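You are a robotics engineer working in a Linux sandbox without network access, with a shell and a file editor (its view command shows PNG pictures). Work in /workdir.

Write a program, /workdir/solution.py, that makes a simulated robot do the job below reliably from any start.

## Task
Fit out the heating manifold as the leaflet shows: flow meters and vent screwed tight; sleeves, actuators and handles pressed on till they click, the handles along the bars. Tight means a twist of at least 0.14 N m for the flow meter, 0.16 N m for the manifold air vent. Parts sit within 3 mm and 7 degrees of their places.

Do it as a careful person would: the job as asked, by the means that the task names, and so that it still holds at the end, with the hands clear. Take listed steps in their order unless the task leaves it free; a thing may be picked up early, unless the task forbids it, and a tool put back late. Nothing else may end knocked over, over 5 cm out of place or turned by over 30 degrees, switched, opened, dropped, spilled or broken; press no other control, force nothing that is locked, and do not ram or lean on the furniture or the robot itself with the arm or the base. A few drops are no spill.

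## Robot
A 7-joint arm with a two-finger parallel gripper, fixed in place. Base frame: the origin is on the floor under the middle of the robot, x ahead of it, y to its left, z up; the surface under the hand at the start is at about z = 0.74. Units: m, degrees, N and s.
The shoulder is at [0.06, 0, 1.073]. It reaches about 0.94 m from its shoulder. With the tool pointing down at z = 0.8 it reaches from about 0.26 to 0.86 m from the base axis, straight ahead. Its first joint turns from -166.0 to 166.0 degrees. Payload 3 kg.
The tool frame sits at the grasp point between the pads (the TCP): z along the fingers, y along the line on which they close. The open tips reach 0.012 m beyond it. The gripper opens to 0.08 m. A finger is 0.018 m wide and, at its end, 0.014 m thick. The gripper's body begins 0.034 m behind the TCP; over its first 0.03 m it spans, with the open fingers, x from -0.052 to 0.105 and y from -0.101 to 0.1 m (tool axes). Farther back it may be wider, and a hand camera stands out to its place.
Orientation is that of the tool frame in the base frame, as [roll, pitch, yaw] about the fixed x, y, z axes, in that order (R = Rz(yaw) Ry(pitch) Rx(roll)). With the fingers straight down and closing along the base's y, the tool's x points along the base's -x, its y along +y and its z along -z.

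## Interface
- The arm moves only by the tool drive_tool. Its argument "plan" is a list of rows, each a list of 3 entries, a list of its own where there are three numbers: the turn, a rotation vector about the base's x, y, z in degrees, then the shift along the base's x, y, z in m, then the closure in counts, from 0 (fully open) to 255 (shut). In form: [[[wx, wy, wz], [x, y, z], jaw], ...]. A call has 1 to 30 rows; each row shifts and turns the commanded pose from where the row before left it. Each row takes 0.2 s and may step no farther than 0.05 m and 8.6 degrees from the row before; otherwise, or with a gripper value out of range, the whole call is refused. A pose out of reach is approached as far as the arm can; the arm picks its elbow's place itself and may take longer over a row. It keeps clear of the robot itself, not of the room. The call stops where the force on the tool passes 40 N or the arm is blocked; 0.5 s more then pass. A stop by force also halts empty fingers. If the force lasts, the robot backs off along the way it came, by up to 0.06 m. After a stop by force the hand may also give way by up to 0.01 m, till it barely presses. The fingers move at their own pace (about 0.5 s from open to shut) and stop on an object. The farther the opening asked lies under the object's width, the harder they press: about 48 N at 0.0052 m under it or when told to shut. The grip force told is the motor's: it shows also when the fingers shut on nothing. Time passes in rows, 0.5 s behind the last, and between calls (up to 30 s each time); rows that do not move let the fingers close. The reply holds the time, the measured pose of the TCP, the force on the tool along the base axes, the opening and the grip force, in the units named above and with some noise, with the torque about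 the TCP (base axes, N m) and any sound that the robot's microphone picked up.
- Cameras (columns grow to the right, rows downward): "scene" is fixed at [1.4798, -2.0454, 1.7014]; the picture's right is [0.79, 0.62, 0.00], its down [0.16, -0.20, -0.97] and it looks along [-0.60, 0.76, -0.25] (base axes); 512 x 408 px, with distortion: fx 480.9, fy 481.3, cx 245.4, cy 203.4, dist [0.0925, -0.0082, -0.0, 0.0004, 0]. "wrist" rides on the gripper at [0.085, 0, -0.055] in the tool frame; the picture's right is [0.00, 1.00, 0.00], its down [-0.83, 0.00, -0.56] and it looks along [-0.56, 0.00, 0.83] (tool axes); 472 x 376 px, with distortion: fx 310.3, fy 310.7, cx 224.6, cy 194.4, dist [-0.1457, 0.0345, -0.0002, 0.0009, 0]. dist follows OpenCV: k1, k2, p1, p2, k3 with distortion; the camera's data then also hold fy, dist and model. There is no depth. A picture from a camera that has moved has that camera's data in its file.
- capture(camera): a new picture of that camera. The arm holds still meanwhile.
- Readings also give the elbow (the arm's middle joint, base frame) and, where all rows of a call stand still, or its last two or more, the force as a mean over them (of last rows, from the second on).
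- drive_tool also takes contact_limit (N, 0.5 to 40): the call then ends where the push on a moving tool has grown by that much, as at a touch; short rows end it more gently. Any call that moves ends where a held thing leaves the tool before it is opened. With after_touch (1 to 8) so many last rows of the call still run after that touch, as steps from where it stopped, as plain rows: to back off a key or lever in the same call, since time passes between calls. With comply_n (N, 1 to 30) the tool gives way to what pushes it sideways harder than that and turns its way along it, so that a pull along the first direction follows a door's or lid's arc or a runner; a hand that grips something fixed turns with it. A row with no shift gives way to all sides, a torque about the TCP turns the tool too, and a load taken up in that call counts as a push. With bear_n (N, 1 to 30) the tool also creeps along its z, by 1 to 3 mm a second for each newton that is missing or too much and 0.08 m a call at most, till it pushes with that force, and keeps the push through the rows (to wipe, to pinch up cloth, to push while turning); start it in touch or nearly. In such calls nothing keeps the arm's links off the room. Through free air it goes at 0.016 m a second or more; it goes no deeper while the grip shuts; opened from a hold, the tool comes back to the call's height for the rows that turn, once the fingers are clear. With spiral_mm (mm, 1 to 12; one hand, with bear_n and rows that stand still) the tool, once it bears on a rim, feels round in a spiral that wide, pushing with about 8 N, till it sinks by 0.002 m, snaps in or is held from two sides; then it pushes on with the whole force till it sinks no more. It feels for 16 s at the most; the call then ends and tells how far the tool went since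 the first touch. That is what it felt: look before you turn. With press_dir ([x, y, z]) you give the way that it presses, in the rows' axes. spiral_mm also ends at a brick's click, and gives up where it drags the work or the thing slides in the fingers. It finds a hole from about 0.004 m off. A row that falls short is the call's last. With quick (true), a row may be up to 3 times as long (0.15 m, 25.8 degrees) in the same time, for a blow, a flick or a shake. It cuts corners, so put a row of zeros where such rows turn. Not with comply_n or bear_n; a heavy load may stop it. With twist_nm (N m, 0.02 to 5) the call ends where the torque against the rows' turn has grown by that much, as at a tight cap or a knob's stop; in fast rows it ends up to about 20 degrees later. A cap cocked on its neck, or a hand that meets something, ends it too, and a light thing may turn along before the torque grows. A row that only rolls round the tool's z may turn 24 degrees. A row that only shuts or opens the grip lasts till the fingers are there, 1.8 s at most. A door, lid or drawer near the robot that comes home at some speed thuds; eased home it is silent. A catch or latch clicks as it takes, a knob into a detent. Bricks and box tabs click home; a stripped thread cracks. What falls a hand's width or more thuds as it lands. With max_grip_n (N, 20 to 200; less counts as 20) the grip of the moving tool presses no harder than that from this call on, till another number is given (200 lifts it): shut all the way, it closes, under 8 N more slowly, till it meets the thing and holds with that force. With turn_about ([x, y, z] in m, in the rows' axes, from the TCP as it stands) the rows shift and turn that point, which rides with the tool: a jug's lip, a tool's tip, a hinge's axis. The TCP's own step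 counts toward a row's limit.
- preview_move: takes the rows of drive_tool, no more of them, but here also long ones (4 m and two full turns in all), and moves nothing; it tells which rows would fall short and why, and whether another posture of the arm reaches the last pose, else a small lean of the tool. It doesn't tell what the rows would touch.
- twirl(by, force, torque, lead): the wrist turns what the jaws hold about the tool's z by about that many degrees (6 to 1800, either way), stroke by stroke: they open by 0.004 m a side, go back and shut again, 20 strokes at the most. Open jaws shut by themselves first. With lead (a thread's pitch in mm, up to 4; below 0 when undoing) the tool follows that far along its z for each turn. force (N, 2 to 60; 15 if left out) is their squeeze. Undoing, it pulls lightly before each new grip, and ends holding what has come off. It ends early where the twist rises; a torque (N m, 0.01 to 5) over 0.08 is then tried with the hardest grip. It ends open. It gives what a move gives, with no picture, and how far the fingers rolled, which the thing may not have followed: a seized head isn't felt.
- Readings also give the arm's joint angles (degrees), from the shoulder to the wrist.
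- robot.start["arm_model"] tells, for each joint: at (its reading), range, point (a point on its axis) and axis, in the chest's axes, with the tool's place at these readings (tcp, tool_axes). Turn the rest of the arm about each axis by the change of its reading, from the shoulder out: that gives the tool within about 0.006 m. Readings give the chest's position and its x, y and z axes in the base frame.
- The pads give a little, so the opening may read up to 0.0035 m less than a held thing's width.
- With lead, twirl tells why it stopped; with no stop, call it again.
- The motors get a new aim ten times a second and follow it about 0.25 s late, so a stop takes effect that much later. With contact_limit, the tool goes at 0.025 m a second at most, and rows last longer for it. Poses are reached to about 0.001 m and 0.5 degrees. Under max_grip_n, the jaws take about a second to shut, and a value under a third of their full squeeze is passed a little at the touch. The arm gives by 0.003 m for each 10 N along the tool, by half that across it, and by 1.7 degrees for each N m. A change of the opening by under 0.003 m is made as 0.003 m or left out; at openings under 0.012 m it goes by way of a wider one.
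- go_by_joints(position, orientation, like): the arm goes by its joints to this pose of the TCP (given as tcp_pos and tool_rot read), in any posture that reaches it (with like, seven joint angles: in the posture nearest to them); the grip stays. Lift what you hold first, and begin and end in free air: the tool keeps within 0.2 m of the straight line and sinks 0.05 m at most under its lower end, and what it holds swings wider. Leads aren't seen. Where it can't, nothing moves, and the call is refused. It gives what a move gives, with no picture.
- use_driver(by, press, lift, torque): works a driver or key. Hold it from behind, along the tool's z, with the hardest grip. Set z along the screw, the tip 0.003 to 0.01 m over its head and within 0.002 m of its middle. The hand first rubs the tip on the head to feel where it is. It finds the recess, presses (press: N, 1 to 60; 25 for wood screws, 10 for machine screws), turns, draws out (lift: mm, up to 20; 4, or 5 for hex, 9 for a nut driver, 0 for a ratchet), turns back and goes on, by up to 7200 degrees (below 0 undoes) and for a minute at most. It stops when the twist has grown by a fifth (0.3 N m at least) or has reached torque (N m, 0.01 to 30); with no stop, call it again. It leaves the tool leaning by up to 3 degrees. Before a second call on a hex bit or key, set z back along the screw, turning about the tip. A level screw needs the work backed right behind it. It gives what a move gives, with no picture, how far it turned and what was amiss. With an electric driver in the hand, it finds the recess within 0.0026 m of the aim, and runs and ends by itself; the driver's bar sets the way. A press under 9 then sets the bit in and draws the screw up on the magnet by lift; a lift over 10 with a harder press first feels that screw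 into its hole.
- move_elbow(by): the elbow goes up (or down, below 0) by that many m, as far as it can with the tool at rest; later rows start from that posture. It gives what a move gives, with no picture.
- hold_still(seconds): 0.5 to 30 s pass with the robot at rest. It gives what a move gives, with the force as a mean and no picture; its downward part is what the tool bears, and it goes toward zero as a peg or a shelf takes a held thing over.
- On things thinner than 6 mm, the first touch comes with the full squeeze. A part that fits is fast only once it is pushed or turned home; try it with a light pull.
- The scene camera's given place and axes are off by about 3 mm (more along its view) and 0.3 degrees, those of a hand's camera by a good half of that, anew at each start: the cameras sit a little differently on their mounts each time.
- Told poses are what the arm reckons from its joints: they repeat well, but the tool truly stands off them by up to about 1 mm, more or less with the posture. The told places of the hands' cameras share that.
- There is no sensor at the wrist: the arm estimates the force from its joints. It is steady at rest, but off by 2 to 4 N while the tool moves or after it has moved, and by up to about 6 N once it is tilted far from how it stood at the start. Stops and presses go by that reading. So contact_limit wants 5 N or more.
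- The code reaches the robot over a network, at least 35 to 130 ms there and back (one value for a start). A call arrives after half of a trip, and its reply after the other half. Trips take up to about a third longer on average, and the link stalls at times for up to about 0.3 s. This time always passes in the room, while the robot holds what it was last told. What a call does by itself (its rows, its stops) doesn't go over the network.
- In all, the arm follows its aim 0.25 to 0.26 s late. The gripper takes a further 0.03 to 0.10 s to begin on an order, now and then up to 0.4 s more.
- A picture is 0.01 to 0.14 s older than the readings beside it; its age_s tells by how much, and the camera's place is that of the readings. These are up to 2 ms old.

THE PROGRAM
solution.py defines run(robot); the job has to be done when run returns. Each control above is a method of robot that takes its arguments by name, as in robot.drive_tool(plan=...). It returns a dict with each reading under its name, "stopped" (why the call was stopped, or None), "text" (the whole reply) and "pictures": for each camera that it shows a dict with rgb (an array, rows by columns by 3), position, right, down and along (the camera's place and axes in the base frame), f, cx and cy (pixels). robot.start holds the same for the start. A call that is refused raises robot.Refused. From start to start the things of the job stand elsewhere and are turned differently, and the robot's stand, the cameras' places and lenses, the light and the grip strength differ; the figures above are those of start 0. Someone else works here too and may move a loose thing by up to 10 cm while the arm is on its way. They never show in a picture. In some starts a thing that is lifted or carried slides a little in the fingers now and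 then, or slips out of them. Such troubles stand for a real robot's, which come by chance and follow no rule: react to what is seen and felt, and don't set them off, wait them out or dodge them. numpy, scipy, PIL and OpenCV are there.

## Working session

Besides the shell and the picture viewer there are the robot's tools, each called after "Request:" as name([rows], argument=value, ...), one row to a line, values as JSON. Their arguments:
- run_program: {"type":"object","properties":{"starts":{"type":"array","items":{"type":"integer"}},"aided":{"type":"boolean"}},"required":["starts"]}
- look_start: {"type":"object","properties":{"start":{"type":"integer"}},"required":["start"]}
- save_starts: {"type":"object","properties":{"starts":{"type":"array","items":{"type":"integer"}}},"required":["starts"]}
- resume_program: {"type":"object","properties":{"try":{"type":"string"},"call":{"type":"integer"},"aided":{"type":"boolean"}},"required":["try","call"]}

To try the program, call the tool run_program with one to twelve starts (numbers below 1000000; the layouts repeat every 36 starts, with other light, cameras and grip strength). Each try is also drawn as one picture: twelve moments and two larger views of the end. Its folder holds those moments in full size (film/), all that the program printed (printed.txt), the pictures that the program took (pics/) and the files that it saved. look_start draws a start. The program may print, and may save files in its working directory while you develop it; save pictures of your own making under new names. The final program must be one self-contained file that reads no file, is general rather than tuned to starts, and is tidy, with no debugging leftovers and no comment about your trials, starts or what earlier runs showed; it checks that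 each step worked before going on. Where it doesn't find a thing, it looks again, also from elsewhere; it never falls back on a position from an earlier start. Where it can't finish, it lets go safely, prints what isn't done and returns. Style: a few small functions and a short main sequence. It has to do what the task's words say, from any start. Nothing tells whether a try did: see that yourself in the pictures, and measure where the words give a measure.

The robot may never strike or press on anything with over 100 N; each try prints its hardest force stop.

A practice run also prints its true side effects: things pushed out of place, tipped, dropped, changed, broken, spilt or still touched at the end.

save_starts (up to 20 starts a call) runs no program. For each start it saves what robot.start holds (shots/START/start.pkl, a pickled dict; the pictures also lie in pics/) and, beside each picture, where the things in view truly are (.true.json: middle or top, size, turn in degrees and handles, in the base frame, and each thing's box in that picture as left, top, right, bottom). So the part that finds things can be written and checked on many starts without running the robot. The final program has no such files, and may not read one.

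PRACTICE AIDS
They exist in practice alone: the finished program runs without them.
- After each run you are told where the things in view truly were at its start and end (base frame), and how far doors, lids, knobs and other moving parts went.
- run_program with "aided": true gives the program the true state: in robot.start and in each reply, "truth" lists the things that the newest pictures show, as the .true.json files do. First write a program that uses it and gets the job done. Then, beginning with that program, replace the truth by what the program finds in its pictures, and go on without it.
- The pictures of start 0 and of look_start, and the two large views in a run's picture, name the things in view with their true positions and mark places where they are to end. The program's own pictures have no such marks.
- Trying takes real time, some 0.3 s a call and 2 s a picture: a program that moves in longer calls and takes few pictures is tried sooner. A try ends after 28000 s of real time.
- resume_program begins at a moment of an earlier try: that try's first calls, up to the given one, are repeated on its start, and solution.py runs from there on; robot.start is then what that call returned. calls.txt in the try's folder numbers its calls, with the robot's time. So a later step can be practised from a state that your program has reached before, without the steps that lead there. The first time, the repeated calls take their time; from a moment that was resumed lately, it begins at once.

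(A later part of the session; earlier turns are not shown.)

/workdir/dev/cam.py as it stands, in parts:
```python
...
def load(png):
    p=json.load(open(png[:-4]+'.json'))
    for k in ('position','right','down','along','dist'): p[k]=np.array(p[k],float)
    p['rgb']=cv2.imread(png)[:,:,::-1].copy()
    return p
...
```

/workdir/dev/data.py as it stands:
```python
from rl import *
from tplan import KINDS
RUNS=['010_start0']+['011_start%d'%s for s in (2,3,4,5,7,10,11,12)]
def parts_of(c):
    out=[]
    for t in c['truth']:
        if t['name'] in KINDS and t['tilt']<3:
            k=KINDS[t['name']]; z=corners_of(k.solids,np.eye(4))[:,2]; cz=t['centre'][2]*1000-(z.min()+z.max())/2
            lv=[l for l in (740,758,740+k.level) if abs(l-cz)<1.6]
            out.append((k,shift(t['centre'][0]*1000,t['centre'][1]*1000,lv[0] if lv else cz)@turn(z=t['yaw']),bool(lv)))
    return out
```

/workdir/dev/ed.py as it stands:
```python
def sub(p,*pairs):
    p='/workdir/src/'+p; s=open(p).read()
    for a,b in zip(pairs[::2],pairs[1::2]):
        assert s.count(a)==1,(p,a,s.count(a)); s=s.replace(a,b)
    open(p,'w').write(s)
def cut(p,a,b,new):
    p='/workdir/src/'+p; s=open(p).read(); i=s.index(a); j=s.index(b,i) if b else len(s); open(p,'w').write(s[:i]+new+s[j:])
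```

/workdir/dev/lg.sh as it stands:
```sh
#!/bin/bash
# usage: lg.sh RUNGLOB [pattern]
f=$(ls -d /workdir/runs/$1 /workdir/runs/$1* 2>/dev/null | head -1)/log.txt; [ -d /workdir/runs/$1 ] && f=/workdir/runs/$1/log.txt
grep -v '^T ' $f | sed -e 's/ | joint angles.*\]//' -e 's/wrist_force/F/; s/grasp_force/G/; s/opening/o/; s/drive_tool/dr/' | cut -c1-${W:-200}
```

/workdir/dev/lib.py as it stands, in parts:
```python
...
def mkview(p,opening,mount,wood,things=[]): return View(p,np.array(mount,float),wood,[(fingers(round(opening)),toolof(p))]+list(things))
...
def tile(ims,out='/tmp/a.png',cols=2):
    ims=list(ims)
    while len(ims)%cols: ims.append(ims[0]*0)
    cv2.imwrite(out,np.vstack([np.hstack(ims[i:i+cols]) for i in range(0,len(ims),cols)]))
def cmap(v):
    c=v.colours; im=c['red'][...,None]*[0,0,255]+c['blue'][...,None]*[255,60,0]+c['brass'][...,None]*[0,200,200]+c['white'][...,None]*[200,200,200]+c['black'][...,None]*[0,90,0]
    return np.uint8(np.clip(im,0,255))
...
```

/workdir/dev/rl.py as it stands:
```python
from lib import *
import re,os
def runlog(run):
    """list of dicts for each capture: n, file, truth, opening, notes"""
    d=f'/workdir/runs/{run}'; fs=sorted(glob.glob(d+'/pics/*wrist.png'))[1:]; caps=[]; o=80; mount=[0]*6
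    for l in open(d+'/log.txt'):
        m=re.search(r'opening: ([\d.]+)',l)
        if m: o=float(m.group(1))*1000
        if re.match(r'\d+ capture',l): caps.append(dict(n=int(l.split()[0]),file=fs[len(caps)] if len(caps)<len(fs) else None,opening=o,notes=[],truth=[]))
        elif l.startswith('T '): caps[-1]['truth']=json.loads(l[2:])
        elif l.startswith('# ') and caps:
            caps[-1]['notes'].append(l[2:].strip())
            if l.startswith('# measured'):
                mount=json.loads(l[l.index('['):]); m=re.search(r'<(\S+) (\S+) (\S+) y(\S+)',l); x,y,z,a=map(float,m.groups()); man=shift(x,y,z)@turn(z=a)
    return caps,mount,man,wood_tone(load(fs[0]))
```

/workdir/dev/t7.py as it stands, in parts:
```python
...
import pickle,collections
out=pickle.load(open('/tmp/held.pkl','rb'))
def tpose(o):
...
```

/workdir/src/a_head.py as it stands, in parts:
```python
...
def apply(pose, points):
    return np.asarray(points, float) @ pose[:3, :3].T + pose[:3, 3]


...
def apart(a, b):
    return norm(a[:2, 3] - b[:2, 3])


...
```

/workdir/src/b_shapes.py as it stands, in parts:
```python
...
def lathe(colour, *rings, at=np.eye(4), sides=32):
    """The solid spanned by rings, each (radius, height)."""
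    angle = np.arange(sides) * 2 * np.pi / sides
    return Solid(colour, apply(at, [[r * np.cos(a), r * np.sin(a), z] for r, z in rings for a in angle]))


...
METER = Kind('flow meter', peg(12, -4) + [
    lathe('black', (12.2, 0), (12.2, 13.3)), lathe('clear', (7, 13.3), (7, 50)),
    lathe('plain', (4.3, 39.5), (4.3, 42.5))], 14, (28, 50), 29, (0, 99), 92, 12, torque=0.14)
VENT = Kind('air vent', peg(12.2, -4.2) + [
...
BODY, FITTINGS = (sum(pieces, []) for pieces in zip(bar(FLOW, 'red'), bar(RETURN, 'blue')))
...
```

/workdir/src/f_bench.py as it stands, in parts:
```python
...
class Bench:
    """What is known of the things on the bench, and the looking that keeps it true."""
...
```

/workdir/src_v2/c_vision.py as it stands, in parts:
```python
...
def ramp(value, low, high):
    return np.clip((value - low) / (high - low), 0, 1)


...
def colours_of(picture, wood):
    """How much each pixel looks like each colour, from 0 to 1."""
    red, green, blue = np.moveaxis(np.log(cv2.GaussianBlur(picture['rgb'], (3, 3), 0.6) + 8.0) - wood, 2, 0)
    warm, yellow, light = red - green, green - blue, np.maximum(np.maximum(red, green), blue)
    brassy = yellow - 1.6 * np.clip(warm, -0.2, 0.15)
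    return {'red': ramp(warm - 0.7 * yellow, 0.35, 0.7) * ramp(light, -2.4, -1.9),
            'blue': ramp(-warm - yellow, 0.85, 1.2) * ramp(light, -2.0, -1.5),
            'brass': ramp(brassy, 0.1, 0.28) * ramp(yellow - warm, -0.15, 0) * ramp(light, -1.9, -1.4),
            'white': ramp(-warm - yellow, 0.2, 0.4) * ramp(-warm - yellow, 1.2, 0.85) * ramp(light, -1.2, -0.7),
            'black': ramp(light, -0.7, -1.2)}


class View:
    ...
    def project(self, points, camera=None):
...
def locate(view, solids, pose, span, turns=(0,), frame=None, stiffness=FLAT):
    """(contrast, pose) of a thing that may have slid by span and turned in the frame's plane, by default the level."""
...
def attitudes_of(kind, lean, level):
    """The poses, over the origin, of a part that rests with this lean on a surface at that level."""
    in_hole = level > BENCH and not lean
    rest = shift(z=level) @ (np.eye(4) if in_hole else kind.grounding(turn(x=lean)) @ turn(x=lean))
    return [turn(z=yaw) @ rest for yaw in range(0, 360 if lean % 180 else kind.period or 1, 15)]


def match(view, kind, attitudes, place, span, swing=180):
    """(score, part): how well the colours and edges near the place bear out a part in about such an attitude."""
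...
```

View /tmp/a.png

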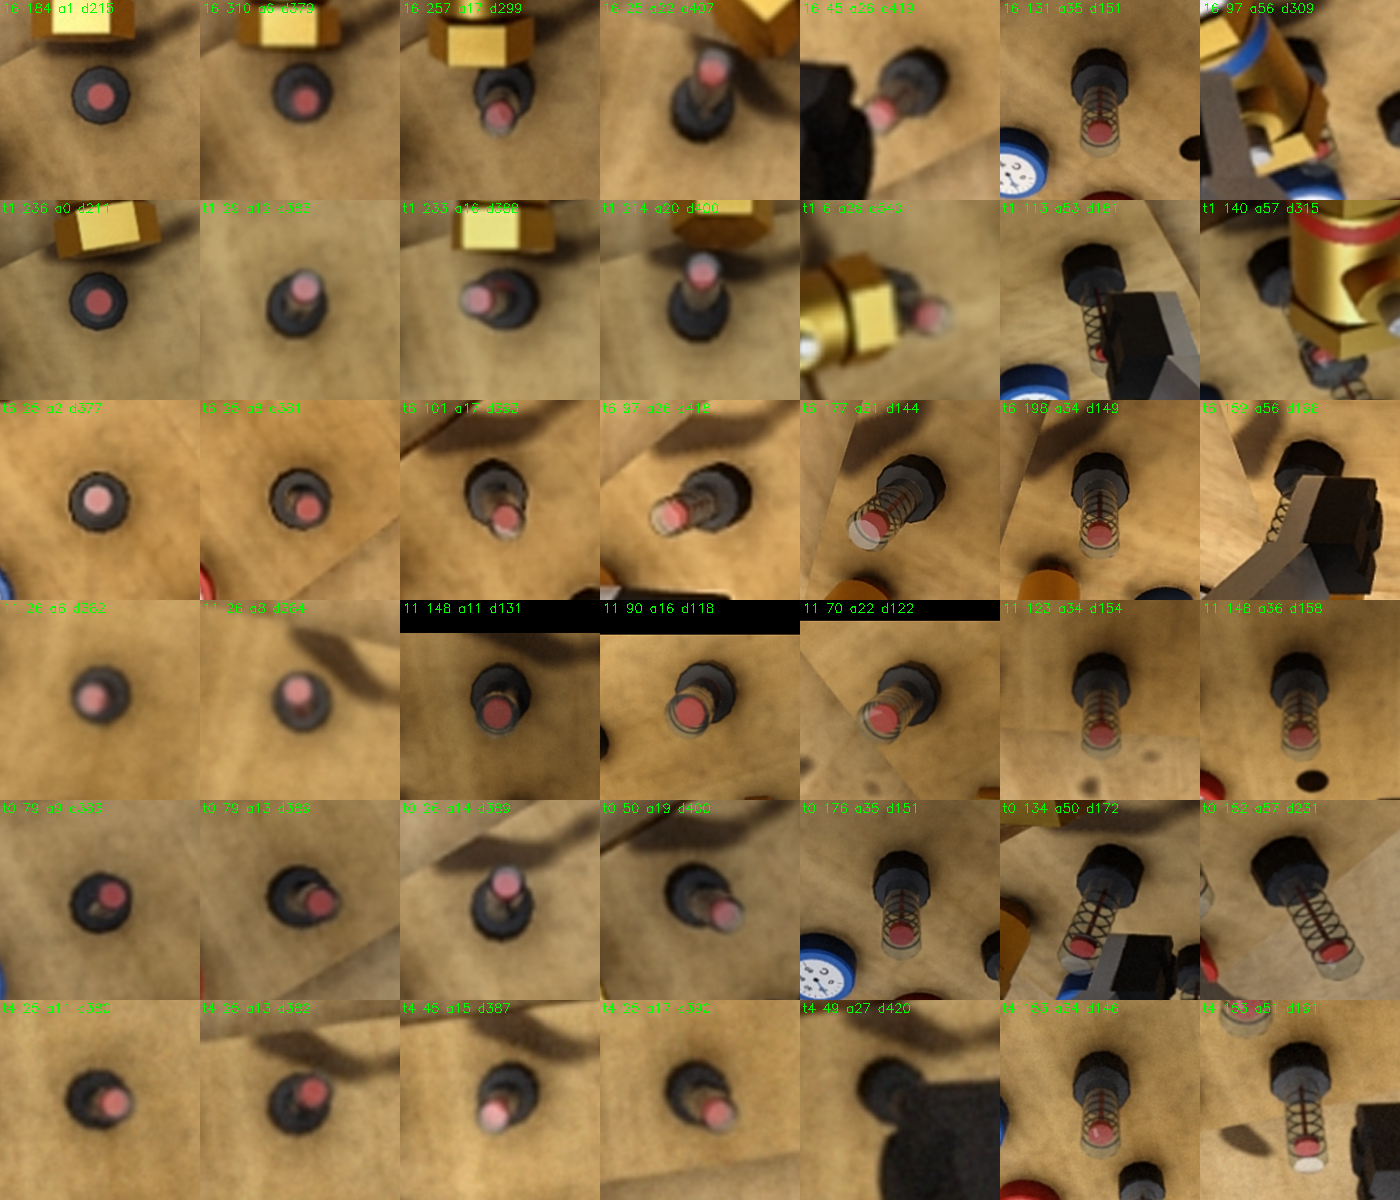

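```bash
cd /workdir && cat > dev/tm2.py <<'E'
from data import *
import pickle,os
class A: pass
b=Bench(A()); rng=np.random.default_rng(1)
if not os.path.exists('/tmp/meters.pkl'):
    out=[]
    for run in ['015_start16','015_start1','015_start6','015_start11','014_start0','014_start4','012_start41','012_start46']:
        caps,mount,man,wood=runlog(run); o=[]
        for c in caps:
            if not c['file'] or not c['truth']: continue
            ps=parts_of(c); ms=[(k,p) for k,p,ok in ps if k is METER and ok and p[2,3]<770]
            if not ms: continue
            v=mkview(load(c['file']),c['opening'],mount,wood)
            for k,p in ms:
                mid=apply(p,(0,0,25)); uv=v.project([mid])[0]; d=norm(v.eye-mid)
                if 60<uv[0]<410 and 40<uv[1]<260 and d<430: o.append((np.degrees(np.arccos((v.eye-mid)[2]/d)),d,run,c['n'],c['file'],c['opening'],mount,wood,man,p))
        o.sort(key=lambda o:o[0]); o=[x for x in o if x[0]<40]
        out+=[o[int(i)] for i in np.linspace(0,len(o)-1,6)]
    pickle.dump(out,open('/tmp/meters.pkl','wb'))
res=[]
for ang,d,run,n,f,op,mount,wood,man,p in pickle.load(open('/tmp/meters.pkl','rb')):
    v=mkview(load(f),op,mount,wood,[(BODY,man),(FITTINGS,man)]); mid=apply(p,METER.middle)
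    s,q=match(v,METER,attitudes_of(METER,0,p[2,3]),mid,10); s2,q2=match(v,METER,attitudes_of(METER,99,p[2,3]),mid,14)
    res.append((s,s2)); print(run[-2:],n,'a%.0f d%.0f'%(ang,d),'%.2f'%s,np.round(getattr(q,'scores',0),2),'lying %.2f'%s2,'err %.1f'%apart(q.pose,p),end=' | ' if len(res)%2 else '\n')
res=np.array(res); print('\n',np.percentile(res[:,0],[0,10,25,50]),np.percentile(res[:,0]-res[:,1],[0,10,25,50]))
E
cd dev && python3 tm2.py
```

```text
16 184 a1 d215 0.83 [0.19 0.78] lying 1.12 err 2.0 | 16 48 a6 d378 1.56 [0.35 0.77] lying 0.08 err 2.7
16 204 a17 d208 0.88 [0.43 0.23] lying 0.55 err 4.9 | 16 213 a22 d408 1.65 [0.37 0.66] lying 0.76 err 3.1
16 89 a27 d221 1.54 [0.54 0.5 ] lying -0.24 err 1.2 | 16 109 a36 d152 1.99 [0.78 0.61] lying -0.73 err 1.5
t1 236 a0 d211 0.43 [0.23 0.1 ] lying 0.91 err 8.1 | t1 29 a8 d378 1.11 [0.25 0.82] lying -0.06 err 1.3
t1 233 a16 d388 1.49 [0.33 0.63] lying 0.85 err 2.4 | t1 48 a16 d390 1.53 [0.34 0.67] lying -0.17 err 1.3
t1 149 a22 d131 1.65 [0.5  0.58] lying -0.24 err 0.3 | t1 149 a35 d148 1.58 [0.44 0.57] lying -0.35 err 0.4
t6 25 a2 d377 0.87 [0.19 0.85] lying 0.28 err 0.4 | t6 78 a8 d380 1.12 [0.25 0.78] lying -0.13 err 0.3
t6 25 a12 d386 0.90 [0.2  0.77] lying 0.18 err 1.5 | t6 97 a26 d418 1.44 [0.33 0.56] lying -0.00 err 1.1
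t6 177 a31 d144 1.77 [0.62 0.57] lying 0.75 err 0.7 | t6 198 a34 d149 1.77 [0.51 0.63] lying 0.24 err 0.2
11 26 a6 d382 1.06 [0.23 0.76] lying 0.46 err 2.1 | 11 26 a8 d384 0.50 [0.11 0.78] lying 0.61 err 1.5
11 148 a11 d131 2.05 [0.68 0.69] lying 0.06 err 0.4 | 11 90 a16 d118 1.81 [0.53 0.64] lying -0.32 err 1.0
11 123 a34 d154 1.91 [0.8  0.56] lying -0.63 err 1.0 | 11 148 a36 d158 1.88 [0.79 0.54] lying 0.79 err 0.7
t0 79 a9 d383 2.02 [0.45 0.83] lying 0.57 err 1.4 | t0 79 a13 d389 1.96 [0.54 0.71] lying 0.65 err 1.8
t0 79 a14 d390 1.35 [0.3  0.76] lying 0.31 err 1.6 | t0 46 a16 d394 1.07 [0.24 0.69] lying 0.22 err 0.4
t0 203 a35 d152 1.89 [0.64 0.63] lying -0.43 err 0.8 | t0 176 a35 d151 1.87 [0.62 0.63] lying -0.49 err 0.6
t4 25 a11 d380 1.83 [0.41 0.78] lying 0.54 err 1.0 | t4 25 a13 d382 1.14 [0.25 0.76] lying 0.30 err 0.4
t4 153 a14 d124 1.74 [0.47 0.63] lying -0.28 err 0.7 | t4 108 a22 d116 1.47 [0.36 0.56] lying -0.13 err 0.5
t4 212 a34 d146 1.65 [0.52 0.57] lying -0.38 err 0.6 | t4 178 a35 d148 1.55 [0.41 0.57] lying 0.12 err 0.7
41 21 a9 d383 0.98 [0.22 0.72] lying -0.10 err 2.7 | 41 21 a11 d385 1.36 [0.3 0.7] lying -0.13 err 2.1
41 21 a16 d392 1.18 [0.26 0.73] lying 0.17 err 3.1 | 41 68 a22 d136 1.77 [0.69 0.54] lying 0.84 err 0.1
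41 55 a26 d140 1.82 [0.67 0.58] lying 0.59 err 0.7 | 41 55 a35 d152 2.02 [0.77 0.63] lying 0.62 err 0.6
46 21 a15 d393 1.87 [0.48 0.7 ] lying 0.64 err 1.3 | 46 21 a16 d393 1.97 [0.59 0.69] lying 0.81 err 0.9
46 21 a21 d404 1.77 [0.39 0.69] lying -0.21 err 0.9 | 46 39 a22 d135 1.77 [0.55 0.61] lying -0.28 err 0.4
46 51 a26 d140 1.83 [0.71 0.56] lying 0.94 err 0.3 | 46 39 a35 d153 1.82 [0.65 0.58] lying -0.55 err 0.7

 [0.43 0.9  1.17 1.65] [-0.48  0.6   0.92  1.3 ]
```

```bash
cd /workdir && cp -r src src_v3 && cd dev && python3 - <<'E'
from ed import *
sub('b_shapes.py',"lathe('plain', (4.3, 39.5), (4.3, 42.5))]","lathe('red', (5, 39.5), (5, 42.5))]")
sub('c_vision.py',"""    brassy = yellow - 1.6 * np.clip(warm, -0.2, 0.15)
""","""    brassy = yellow - 1.6 * np.clip(warm, -0.2, 0.15)
    neutral = ramp(-warm - yellow, 0.2, 0.4) * ramp(-warm - yellow, 1.2, 0.85)
""","""ramp(-warm - yellow, 0.2, 0.4) * ramp(-warm - yellow, 1.2, 0.85) * ramp(light, -1.2, -0.7),
            'black': ramp(light, -0.7, -1.2)}""","""neutral * ramp(light, -1.2, -0.7),
            'black': np.maximum(ramp(light, -0.7, -1.2), neutral * ramp(red, -0.6, -0.9))}""")
E
python3 tm2.py; python3 - <<'E'
from data import *
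import pickle
ims=[]
for ang,d,run,n,f,op,mount,wood,man,p in pickle.load(open('/tmp/meters.pkl','rb'))[::6]:
    v=mkview(load(f),op,mount,wood,[]); ims+=[v.lens['rgb'][:,:,::-1],cmap(v)]
tile(ims[:12],cols=4)
E
```

```text
16 184 a1 d215 2.16 [0.58 0.79] lying 0.84 err 1.9 | 16 48 a6 d378 2.04 [0.5  0.77] lying 0.61 err 2.4
16 204 a17 d208 1.64 [0.5  0.57] lying 0.53 err 1.8 | 16 213 a22 d408 1.75 [0.4  0.67] lying 0.68 err 3.5
16 89 a27 d221 1.63 [0.58 0.53] lying 0.69 err 0.8 | 16 109 a36 d152 1.75 [0.69 0.53] lying 0.85 err 1.0
t1 236 a0 d211 2.30 [0.64 0.83] lying 0.76 err 1.0 | t1 29 a8 d378 1.96 [0.44 0.81] lying -0.07 err 1.1
t1 233 a16 d388 1.54 [0.36 0.59] lying 0.70 err 2.6 | t1 48 a16 d390 1.47 [0.33 0.65] lying -0.18 err 1.7
t1 149 a22 d131 1.66 [0.61 0.53] lying 0.24 err 0.5 | t1 149 a35 d148 1.60 [0.54 0.53] lying 0.79 err 0.5
t6 25 a2 d377 1.70 [0.38 0.86] lying -0.18 err 0.5 | t6 78 a8 d380 1.96 [0.45 0.76] lying 0.59 err 0.3
t6 25 a12 d386 1.50 [0.33 0.76] lying -0.00 err 1.9 | t6 97 a26 d418 1.47 [0.43 0.52] lying -0.09 err 1.3
t6 177 a31 d144 1.63 [0.57 0.53] lying 0.75 err 1.2 | t6 198 a34 d149 1.75 [0.56 0.59] lying 0.75 err 0.8
11 26 a6 d382 1.29 [0.29 0.8 ] lying 0.47 err 2.0 | 11 26 a8 d384 0.97 [0.22 0.79] lying 0.11 err 1.7
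11 148 a11 d131 1.97 [0.66 0.66] lying 0.63 err 0.5 | 11 90 a16 d118 1.95 [0.69 0.63] lying 0.74 err 0.7
11 123 a34 d154 1.68 [0.66 0.51] lying 0.85 err 1.4 | 11 148 a36 d158 1.64 [0.63 0.51] lying 0.78 err 1.1
t0 79 a9 d383 2.18 [0.58 0.8 ] lying 0.62 err 1.5 | t0 79 a13 d389 1.93 [0.59 0.67] lying 0.66 err 1.4
t0 79 a14 d390 1.73 [0.38 0.76] lying 0.57 err 2.0 | t0 46 a16 d394 1.69 [0.38 0.65] lying -0.02 err 0.3
t0 203 a35 d152 1.81 [0.67 0.57] lying 0.89 err 1.1 | t0 176 a35 d151 1.78 [0.68 0.55] lying 0.90 err 1.0
t4 25 a11 d380 1.84 [0.41 0.76] lying 0.53 err 1.0 | t4 25 a13 d382 1.95 [0.46 0.74] lying 0.59 err 0.5
t4 153 a14 d124 1.80 [0.57 0.61] lying 0.11 err 0.5 | t4 108 a22 d116 1.53 [0.55 0.49] lying 0.17 err 0.6
t4 212 a34 d146 1.63 [0.58 0.53] lying 0.73 err 0.9 | t4 178 a35 d148 1.66 [0.54 0.56] lying 0.61 err 1.0
41 21 a9 d383 1.65 [0.37 0.72] lying 0.56 err 2.8 | 41 21 a11 d385 1.75 [0.49 0.63] lying -0.21 err 2.1
41 21 a16 d392 1.75 [0.41 0.67] lying 0.46 err 3.4 | 41 68 a22 d136 1.64 [0.65 0.49] lying 0.15 err 0.3
41 55 a26 d140 1.69 [0.68 0.5 ] lying -0.15 err 1.4 | 41 55 a35 d152 1.78 [0.68 0.55] lying 0.93 err 0.9
46 21 a15 d393 1.78 [0.55 0.62] lying 0.71 err 1.6 | 46 21 a16 d393 1.80 [0.59 0.61] lying 0.79 err 0.8
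46 21 a21 d404 1.75 [0.39 0.73] lying 0.63 err 1.8 | 46 39 a22 d135 1.76 [0.64 0.56] lying 0.74 err 0.5
46 51 a26 d140 1.71 [0.64 0.53] lying 0.90 err 0.7 | 46 39 a35 d153 1.77 [0.62 0.57] lying 0.86 err 0.7

 [0.97 1.52 1.64 1.75] [0.8  0.85 0.91 1.13]
```

View /tmp/a.png

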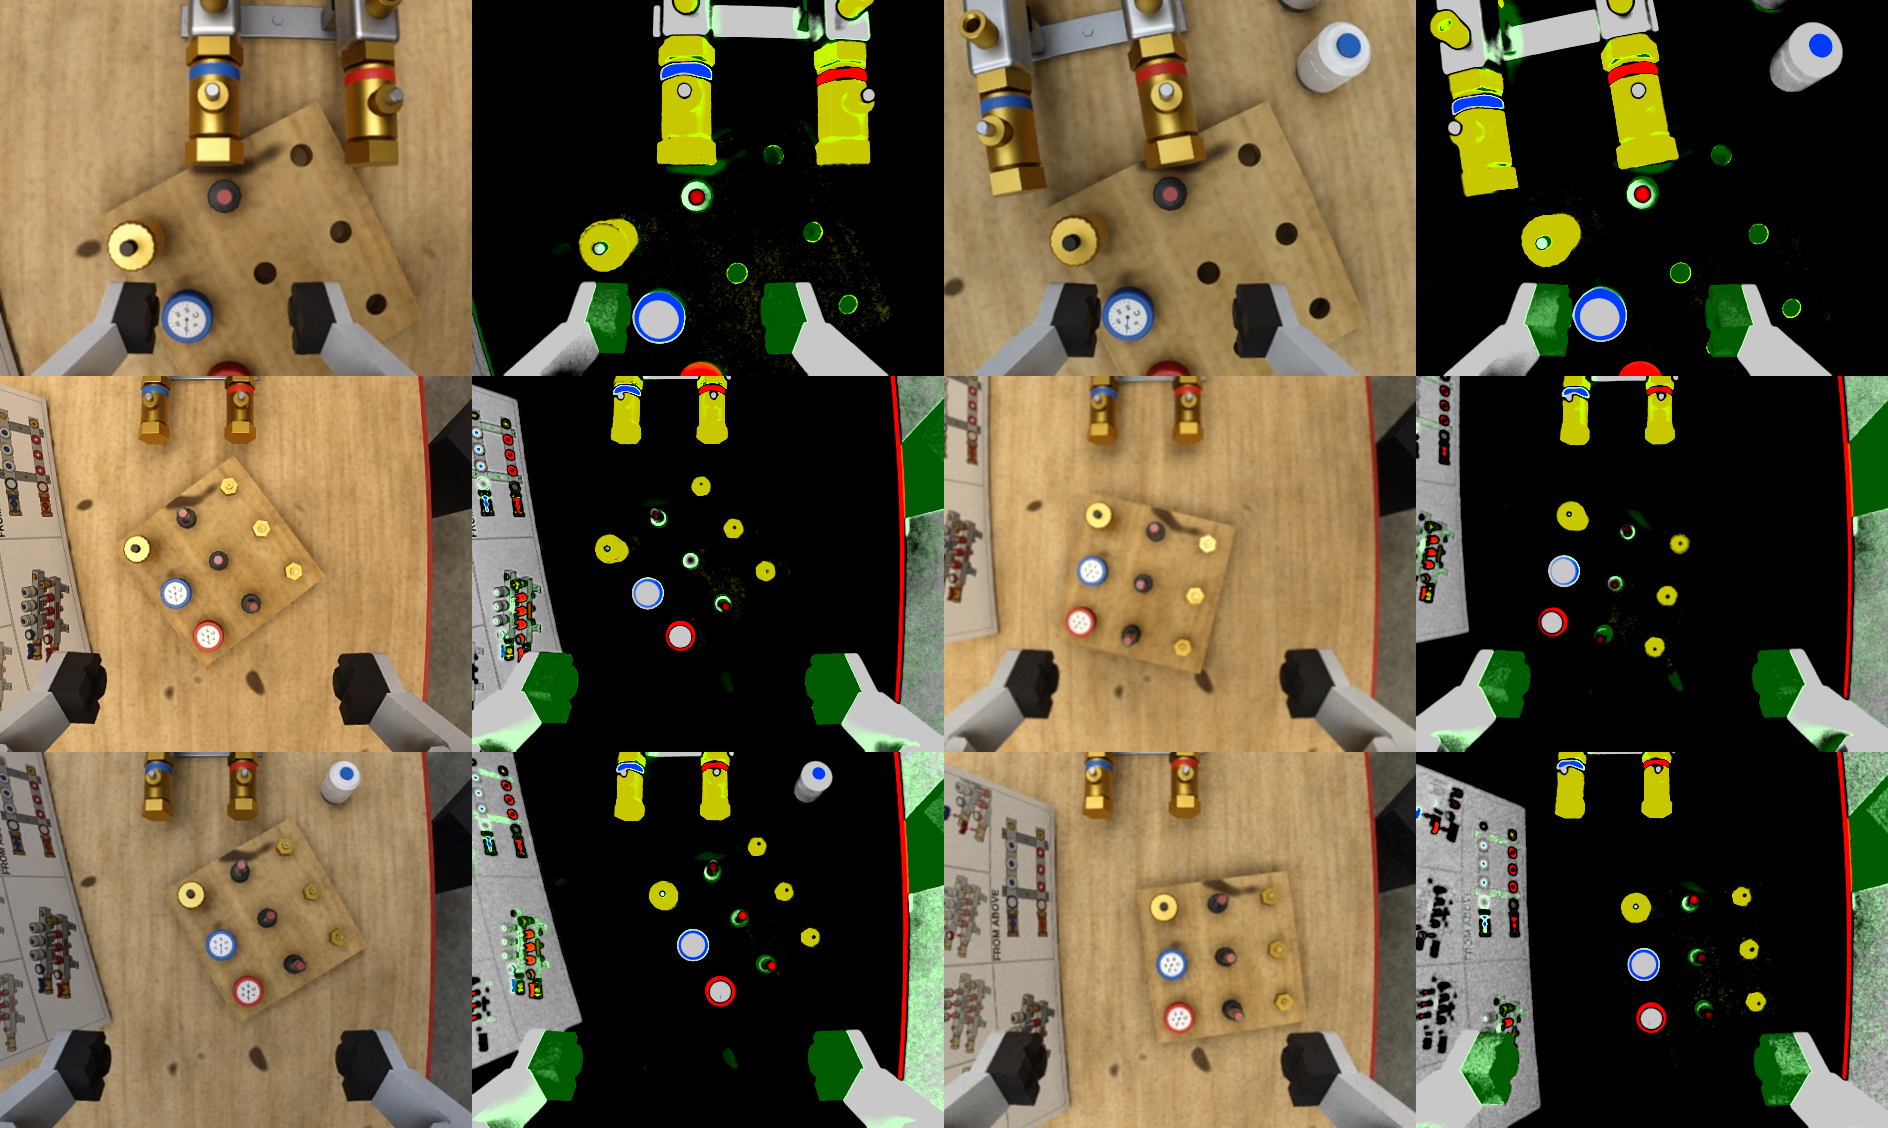

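```bash
cd /workdir/dev && python3 - <<'E'
from data import *
import pickle
D=[(mkview(load(f),op,mount,wood,[]),p) for ang,d,run,n,f,op,mount,wood,man,p in pickle.load(open('/tmp/meters.pkl','rb')) if d<230]
for r,z0,z1 in [(4.3,39.5,42.5),(4.6,39.5,42.5),(5,39.5,42.5),(4.6,38.5,41.5),(4.6,40.5,43.5),(4.3,39,43),(4.6,40,42.5),(4.3,40,42.5),(4.0,39.5,42.5)]:
    so=METER.solids[:-1]+[lathe('red',(r,z0),(r,z1))]
    print(r,z0,z1,np.mean([locate(v,so,p,3)[0] for v,p in D]).round(3))
E
cd .. ; grep -h "^# held" runs/015_start*/log.txt runs/014_start*/log.txt | awk '{print $3}' | sort -n | head -30 | tr '\n' ' '; W=230 dev/lg.sh 015_start11 | tail -42
```

```text
4.3 39.5 42.5 0.607
4.6 39.5 42.5 0.595
5 39.5 42.5 0.567
4.6 38.5 41.5 0.581
4.6 40.5 43.5 0.6
4.3 39 43 0.6
4.6 40 42.5 0.605
4.3 40 42.5 0.612
4.0 39.5 42.5 0.59
0.24 0.28 0.35 0.39 0.41 0.41 0.42 0.46 0.47 0.48 0.50 0.50 0.50 0.50 0.51 0.51 0.51 0.52 0.53 0.53 0.53 0.54 0.54 0.54 0.54 0.55 0.55 0.55 0.55 0.55 557 dr {'plan': 12, 'contact_limit': 7} t=1408.5 p=[628.9, 12.5, 754.3] r=[180.0, 0.0, -65.4] F: [0.6, 0.2, 1.6] | o: 0.0378 | G: 0.0
558 dr {'plan': 1, 'max_grip_n': 45} t=1409.5 p=[628.9, 12.5, 754.5] r=[180.0, 0.0, -65.4] F: [0.6, 0.3, 2.1] | mean force: [0.62, 0.27, 1.94] | o: 0.0191 | G: 43.4
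559 dr {'plan': 3} t=1410.6 p=[628.6, 12.8, 774.2] r=[179.9, 0.0, -65.4] F: [0.3, 0.0, 0.6] | o: 0.0191 | G: 44.6
560 dr {'plan': 29} t=1417.1 p=[454.5, 516.3, 886.7] r=[-179.5, 0.0, -44.7] F: [0.4, -0.5, 0.9] | o: 0.0191 | G: 44.5
561 capture
# held 0.63 <454.1 516.4 871.7 y135.3 l0.8> before 0.61 slid 1.06 lean 0.44 | err [-0.0, -0.7, -0.5] yaw -44.0 tilt 1
# seat 0.54 <-0.1 0.2 -0.1 y0.0 l0.0>
562 dr {'plan': 2} t=1419.3 p=[453.4, 517.3, 852.6] r=[179.8, 0.0, -45.0] F: [0.5, 0.3, -0.7] | o: 0.0191 | G: 44.3
563 dr {'plan': 1} t=1420.1 p=[455.1, 517.0, 853.5] r=[179.7, 0.0, -45.0] F: [0.7, 0.8, 0.1] | o: 0.0191 | G: 44.3
564 dr {'plan': 1} t=1420.8 p=[454.1, 517.6, 852.5] r=[-179.8, 0.0, -45.0] F: [1.0, 0.4, 0.3] | o: 0.0191 | G: 44.1
565 dr {'plan': 5, 'contact_limit': 7} t=1422.5 p=[453.9, 517.3, 840.0] r=[-179.8, 0.0, -45.0] F: [0.6, -0.2, 2.0] | o: 0.0191 | G: 44.0 | stopped in row 5: the force on the tool changed by as much as was asked; the commanded pose
# gap 1.85 [-0.14, 0.12, 1.85]
566 dr {'plan': 14, 'bear_n': 30, 'press_dir': [0, 0, -1]} t=1425.9 p=[454.1, 517.2, 838.3] r=[-179.7, 0.0, -44.6] F: [-4.4, -8.6, 28.3] | mean force: [-4.92, -8.93, 27.06] | o: 0.0191 | G: 44.0 | heard: snap
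567 dr {'plan': 1} t=1427.7 p=[454.1, 517.2, 838.3] r=[-179.7, 0.0, -44.6] F: [1.1, -1.1, 1.4] | mean force: [1.14, -1.09, 1.46] | o: 0.03 | G: 0.2
568 dr {'plan': 1} t=1428.4 p=[453.8, 517.4, 849.5] r=[179.9, 0.0, -44.6] F: [1.4, -1.1, 0.5] | o: 0.03 | G: 0.2
569 dr {'plan': 1} t=1429.2 p=[454.8, 516.4, 862.4] r=[-179.7, 0.0, -44.7] F: [0.0, 0.1, 0.5] | o: 0.03 | G: 0.1
570 dr {'plan': 2} t=1430.2 p=[454.2, 516.2, 908.3] r=[-179.7, 0.0, -44.7] F: [0.7, 0.2, 0.0] | o: 0.08 | G: 0.1
# plan red handle 4.98 <556.3 74.7 755.0 y-10.1 l180> 0.00 38
571 dr {'plan': 22} t=1435.4 p=[556.2, 74.6, 969.4] r=[180.0, -0.2, 170.0] F: [0.7, -0.1, 0.7] | o: 0.0449 | G: 0.1
572 dr {'plan': 4} t=1436.8 p=[555.9, 74.6, 820.1] r=[-180.0, 0.1, 169.6] F: [1.2, -0.8, 0.8] | o: 0.0449 | G: 0.1
573 capture
# identify red handle 0:1.91 89:0.93 179:1.38 0:1.93 <554.6 76.0 740.0 y169.1 l0.0> | err [-0.4, -1.0, -0.2] yaw -11.0 tilt 0
# exposure 1
# plan red handle 5.03 <554.6 76.0 755.0 y-10.9 l180> 0.00 38
574 dr {'plan': 2} t=1439.6 p=[554.8, 76.3, 800.2] r=[180.0, 0.1, 169.2] F: [1.1, 0.2, 1.4] | o: 0.0378 | G: 0.1
575 dr {'plan': 12, 'contact_limit': 7} t=1442.6 p=[554.8, 76.2, 754.8] r=[180.0, 0.1, 169.2] F: [1.3, -0.4, 0.6] | o: 0.0378 | G: 0.2
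576 dr {'plan': 1, 'max_grip_n': 45} t=1443.5 p=[554.7, 76.2, 754.8] r=[180.0, 0.1, 169.2] F: [1.2, -0.4, 0.7] | mean force: [1.25, -0.43, 0.64] | o: 0.0191 | G: 43.8
577 dr {'plan': 3} t=1444.7 p=[554.4, 76.1, 774.6] r=[180.0, 0.1, 169.2] F: [0.3, 0.3, 1.4] | o: 0.0191 | G: 43.7
578 dr {'plan': 25} t=1450.3 p=[380.9, 444.7, 886.5] r=[180.0, 0.2, -45.2] F: [0.2, 0.6, 0.4] | o: 0.0183 | G: 43.8
579 capture
# held 0.28 <379.8 445.3 870.0 y-45.2 l0.4> before 0.29 slid 2.17 lean 0.30 | err [-1.1, 0.2, -1.2] yaw 119.0 tilt 0
# seat 0.59 <-0.3 0.1 0.0 y-0.0 l0.0>
580 dr {'plan': 2} t=1452.3 p=[380.3, 443.1, 853.8] r=[-179.9, -0.3, -44.8] F: [1.5, -0.2, 0.1] | o: 0.0183 | G: 43.8
581 dr {'plan': 5, 'contact_limit': 7} t=1454.0 p=[380.4, 443.6, 840.7] r=[-180.0, 0.1, -44.8] F: [-0.6, 0.1, 4.6] | o: 0.0183 | G: 44.4 | stopped in row 5: the force on the tool changed by as much as was asked; the commanded pose
# gap 1.88 [0.0, 0.02, 1.88]
582 dr {'plan': 14, 'bear_n': 30, 'press_dir': [0, 0, -1]} t=1457.4 p=[380.3, 443.8, 839.5] r=[-179.8, 0.1, -44.8] F: [-6.3, -8.3, 29.5] | mean force: [-5.76, -7.48, 27.48] | o: 0.0183 | G: 43.2 | heard: snap
583 dr {'plan': 1} t=1459.2 p=[380.2, 443.8, 839.4] r=[-179.9, 0.1, -44.8] F: [-0.4, 0.2, 3.0] | mean force: [-0.27, 0.12, 2.82] | o: 0.0296 | G: 0.1
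584 dr {'plan': 1} t=1459.9 p=[380.8, 443.2, 851.6] r=[-179.9, 0.1, -44.8] F: [-0.3, 0.7, 0.0] | o: 0.0296 | G: 0.0
585 dr {'plan': 1} t=1460.7 p=[379.9, 444.3, 864.5] r=[-179.9, 0.1, -44.8] F: [0.9, 0.5, -0.4] | o: 0.0296 | G: 0.1
586 dr {'plan': 2} t=1462.1 p=[379.9, 443.8, 909.4] r=[-180.0, 0.1, -44.8] F: [1.1, -0.5, 0.5] | o: 0.08 | G: 0.0
587 dr {'plan': 1} t=1462.9 p=[379.9, 443.8, 909.3] r=[-180.0, 0.1, -44.8] F: [1.1, -0.6, 0.5] | mean force: [1.03, -0.55, 0.53] | o: 0.08 | G: 0.0
588 dr {'plan': 4} t=1464.2 p=[379.9, 443.5, 970.7] r=[-180.0, 0.1, -44.8] F: [-0.4, 0.4, 0.5] | o: 0.08 | G: 0.1
```

```bash
cd /workdir/dev && cat > th.py <<'E'
from data import *
import collections,pickle
out=[]
for run in ['015_start16','015_start1','015_start6','015_start11','014_start0','014_start4','014_start1','014_start16']:
    caps,mount,man,wood=runlog(run); last=None
    for c in caps:
        for n in c['notes']:
            m=re.match(r'plan (.*?) [\d.]+ <',n)
            if n.startswith('held'): out.append((run,c,last,n,mount,wood,man))
            if m: last=m.group(1)
sc=collections.defaultdict(list)
for run,c,k,n,*_ in out:
    w=n.split(); s=float(w[1]); b=float(w[w.index('before')+1]); sl=float(w[w.index('slid')+1]); sc[k.replace('red ','').replace('blue ','')].append(s)
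    if sl>2.5 or s<0.46: print(run,c['n'],k,n[:170])
for k in sc: print(k,np.percentile(sc[k],[0,10,50,100]).round(2),len(sc[k]))
pickle.dump(out,open('/tmp/held.pkl','wb'))
E
python3 th.py
```

```text
015_start16 137 flow meter held 0.60 <433.4 390.5 883.6 y14.5 l4.3> before 0.55 slid 2.90 lean 4.24 | err [-1.6, 0.5, -1.5] yaw 3.0 tilt 0
015_start6 183 flow meter held 0.62 <541.9 282.3 883.4 y15.1 l3.6> before 0.58 slid 2.67 lean 3.70 | err [-1.9, 2.2, -1.6] yaw 10.0 tilt 0
015_start6 226 flow meter held 0.57 <467.8 356.6 886.1 y14.9 l2.3> before 0.55 slid 3.91 lean 2.27 | err [1.3, -1.0, 2.1] yaw 7.0 tilt 0
015_start6 442 red handle held 0.65 <382.3 441.7 873.6 y-44.5 l1.5> before 0.69 slid 2.69 lean 1.68 | err [1.2, -1.1, 1.3] yaw 136.0 tilt 0
015_start11 114 valve insert held 0.54 <537.7 433.3 885.0 y75.0 l1.8> before 0.54 slid 3.15 lean 1.82 | err [-1.3, 0.4, -2.1] yaw 75.0 tilt 0
015_start11 317 air vent held 0.35 <425.9 213.8 791.9 y46.2 l115> before 0.06 slid 12.54 lean 26.88 | err [0.9, -0.1, -8.6] yaw 6.0 tilt 126
015_start11 355 air vent held 0.24 <412.0 224.5 778.4 y-134.9 l11.7> before 0.14 slid 13.76 lean 7.04 | err [-1.9, 2.4, 6.2] yaw 98.0 tilt 4
015_start11 388 air vent held 0.41 <584.0 238.6 884.5 y119.6 l0.7> before 0.26 slid 1.96 lean 0.75 | err [0.2, -1.2, 0.8] yaw 160.0 tilt 2
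015_start11 448 sleeve held 0.84 <465.4 358.9 894.1 y75.0 l0.6> before 0.83 slid 2.52 lean 0.47 | err [-0.6, 1.0, -1.1] yaw 56.0 tilt 0
015_start11 489 actuator held 0.59 <576.6 395.6 883.1 y44.9 l0.4> before 0.56 slid 2.84 lean 0.37 | err [-0.5, -0.3, -2.0] yaw -17.0 tilt 0
015_start11 579 red handle held 0.28 <379.8 445.3 870.0 y-45.2 l0.4> before 0.29 slid 2.17 lean 0.30 | err [-1.1, 0.2, -1.2] yaw 119.0 tilt 0
014_start4 95 valve insert held 0.57 <615.1 354.5 888.0 y14.9 l0.5> before 0.24 slid 4.17 lean 0.57 | err [-0.9, 0.6, -0.1] yaw 75.0 tilt 0
014_start4 187 flow meter held 0.62 <502.9 320.2 887.3 y0.3 l2.6> before 0.61 slid 3.04 lean 2.70 | err [-1.5, 1.0, -0.8] yaw -23.0 tilt 0
014_start4 242 air vent held 0.41 <582.7 241.7 888.8 y-14.8 l0.7> before 0.29 slid 1.86 lean 0.70 | err [-0.6, 0.6, -0.9] yaw -20.0 tilt 1
014_start4 325 actuator held 0.42 <615.2 354.2 889.4 y44.9 l0.5> before 0.42 slid 1.14 lean 0.57 | err [-0.6, 0.0, -0.7] yaw -68.0 tilt 0
014_start4 520 blue handle held 0.39 <457.7 514.6 879.1 y-45.0 l3.9> before 0.35 slid 4.95 lean 4.17 | err [3.2, -1.9, 2.8] yaw 129.0 tilt 0
valve insert [0.51 0.53 0.61 0.66] 24
flow meter [0.5  0.51 0.6  0.7 ] 19
sleeve [0.71 0.74 0.8  0.86] 17
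actuator [0.42 0.48 0.58 0.7 ] 24
air vent [0.24 0.32 0.44 0.59] 8
thermometer [0.75 0.8  0.81 0.83] 10
handle [0.28 0.37 0.65 0.7 ] 9
```

```bash
cd /workdir/dev && python3 - <<'E'
from data import *
ims=[]
for run,ns in (('015_start11',(317,355,388,579)),('014_start4',(95,242,325,520))):
    caps,mount,man,wood=runlog(run)
    for c in caps:
        if c['n'] in ns:
            im=load(c['file'])['rgb'][:,:,::-1].copy(); cv2.putText(im,'%s %d o%.1f'%(run,c['n'],c['opening']),(2,14),0,0.5,(0,255,0),1); ims.append(im)
tile(ims,cols=4)
E
cd ..; W=215 dev/lg.sh 015_start11 | awk '$1==305,$1==324' | grep -v "^# ident"; cat runs/015_start11/printed.txt
```

```text
305 dr {'plan': 4} t=840.4 p=[372.3, 438.1, 976.5] r=[179.9, -34.2, -90.0] F: [-1.5, -1.5, 0.1] | o: 0.08 | G: 0.0
306 dr {'plan': 1} t=841.1 p=[371.4, 438.8, 976.6] r=[180.0, -34.2, -90.0] F: [-1.7, -1.4, 0.2] | o: 0.08 | G: 0.1
307 capture
# plan air vent 932.55 <390.8 552.3 762.4 y156.3 l140> -40.00 41
308 dr {'plan': 10} t=847.6 p=[391.0, 552.0, 970.6] r=[-180.0, -40.2, -23.3] F: [-0.3, -0.9, 0.2] | o: 0.0449 | G: 0.0
309 dr {'plan': 4} t=849.0 p=[390.6, 552.9, 828.1] r=[-179.9, -40.1, -23.7] F: [-1.5, -1.8, 1.4] | o: 0.0449 | G: 0.0
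310 capture
# exposure 1.00
# plan air vent 907.10 <392.1 553.0 765.6 y154.4 l140> -40.00 46
311 dr {'plan': 2} t=851.4 p=[391.8, 552.8, 810.4] r=[179.9, -39.8, -25.6] F: [-0.5, -0.2, 1.3] | o: 0.0449 | G: 0.1
312 dr {'plan': 12, 'contact_limit': 7} t=854.4 p=[391.7, 552.5, 765.7] r=[179.8, -39.8, -25.6] F: [0.3, -1.4, 1.3] | o: 0.0449 | G: 0.0
313 dr {'plan': 1, 'max_grip_n': 45} t=855.9 p=[391.7, 552.4, 765.7] r=[179.8, -39.8, -25.5] F: [0.3, -1.6, 1.1] | mean force: [0.3, -1.61, 1.19] | o: 0.0308 | G: 43.3
314 dr {'plan': 3} t=857.0 p=[391.9, 551.6, 785.9] r=[-179.7, -39.9, -25.9] F: [-1.1, -1.6, -1.0] | o: 0.0308 | G: 43.8
315 dr {'plan': 30} t=875.0 p=[415.0, 235.0, 889.3] r=[179.8, -40.1, 142.9] F: [0.0, 1.0, -0.3] | o: 0.0308 | G: 43.3
316 dr {'plan': 4} t=876.4 p=[416.2, 223.2, 805.3] r=[179.2, -40.0, 135.7] F: [0.6, 0.5, 0.2] | o: 0.0308 | G: 43.5
317 capture
# held 0.35 <425.9 213.8 791.9 y46.2 l115> before 0.06 slid 12.54 lean 26.88 | err [0.9, -0.1, -8.6] yaw 6.0 tilt 126
318 dr {'plan': 2} t=878.6 p=[414.8, 221.1, 785.7] r=[-179.6, -40.0, 134.9] F: [0.6, 0.9, -0.6] | o: 0.0308 | G: 43.4
319 dr {'plan': 6, 'contact_limit': 7} t=879.9 p=[415.4, 221.3, 779.7] r=[-179.6, -40.0, 134.9] F: [0.4, -0.2, -0.6] | o: 0.0308 | G: 43.7 | stopped in row 4: the force on the tool changed by as much as was asked; t
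320 dr {'plan': 1} t=880.9 p=[415.4, 221.2, 779.7] r=[179.8, -39.9, 135.3] F: [0.8, 0.0, -0.1] | mean force: [0.69, -0.04, -0.2] | o: 0.0417 | G: 0.0
321 dr {'plan': 3} t=882.0 p=[415.1, 220.8, 800.1] r=[179.8, -39.9, 135.3] F: [0.1, 1.3, -0.4] | o: 0.0417 | G: 0.0
322 dr {'plan': 1} t=882.8 p=[415.7, 221.4, 844.1] r=[179.9, -39.8, 135.1] F: [-0.6, 1.0, 0.4] | o: 0.0417 | G: 0.0
# plan air vent 165.67 <404.1 232.5 756.7 y135.1 l140> -40.00 52
323 dr {'plan': 28} t=901.3 p=[402.8, 231.3, 970.2] r=[179.9, -40.3, -44.6] F: [-0.8, -0.7, 0.6] | o: 0.0519 | G: 0.1
324 dr {'plan': 4} t=902.7 p=[403.9, 232.5, 821.8] r=[-179.9, -39.9, -45.1] F: [-0.4, -1.8, 0.8] | o: 0.0519 | G: 0.0
Looking again, as stopped in row 6: the held thing left the tool; the commanded pose is now the measured one.
Looking again, as stopped in row 3: the held thing left the tool; the commanded pose is now the measured one.
Trying again, as something is under the air vent.
Trying again, as out of sight.
Trying again, as out of sight.
Trying again, as something is under the air vent.
Looking again, as the air vent cannot be put down.
The manifold is fitted out.
real 3696 s
```

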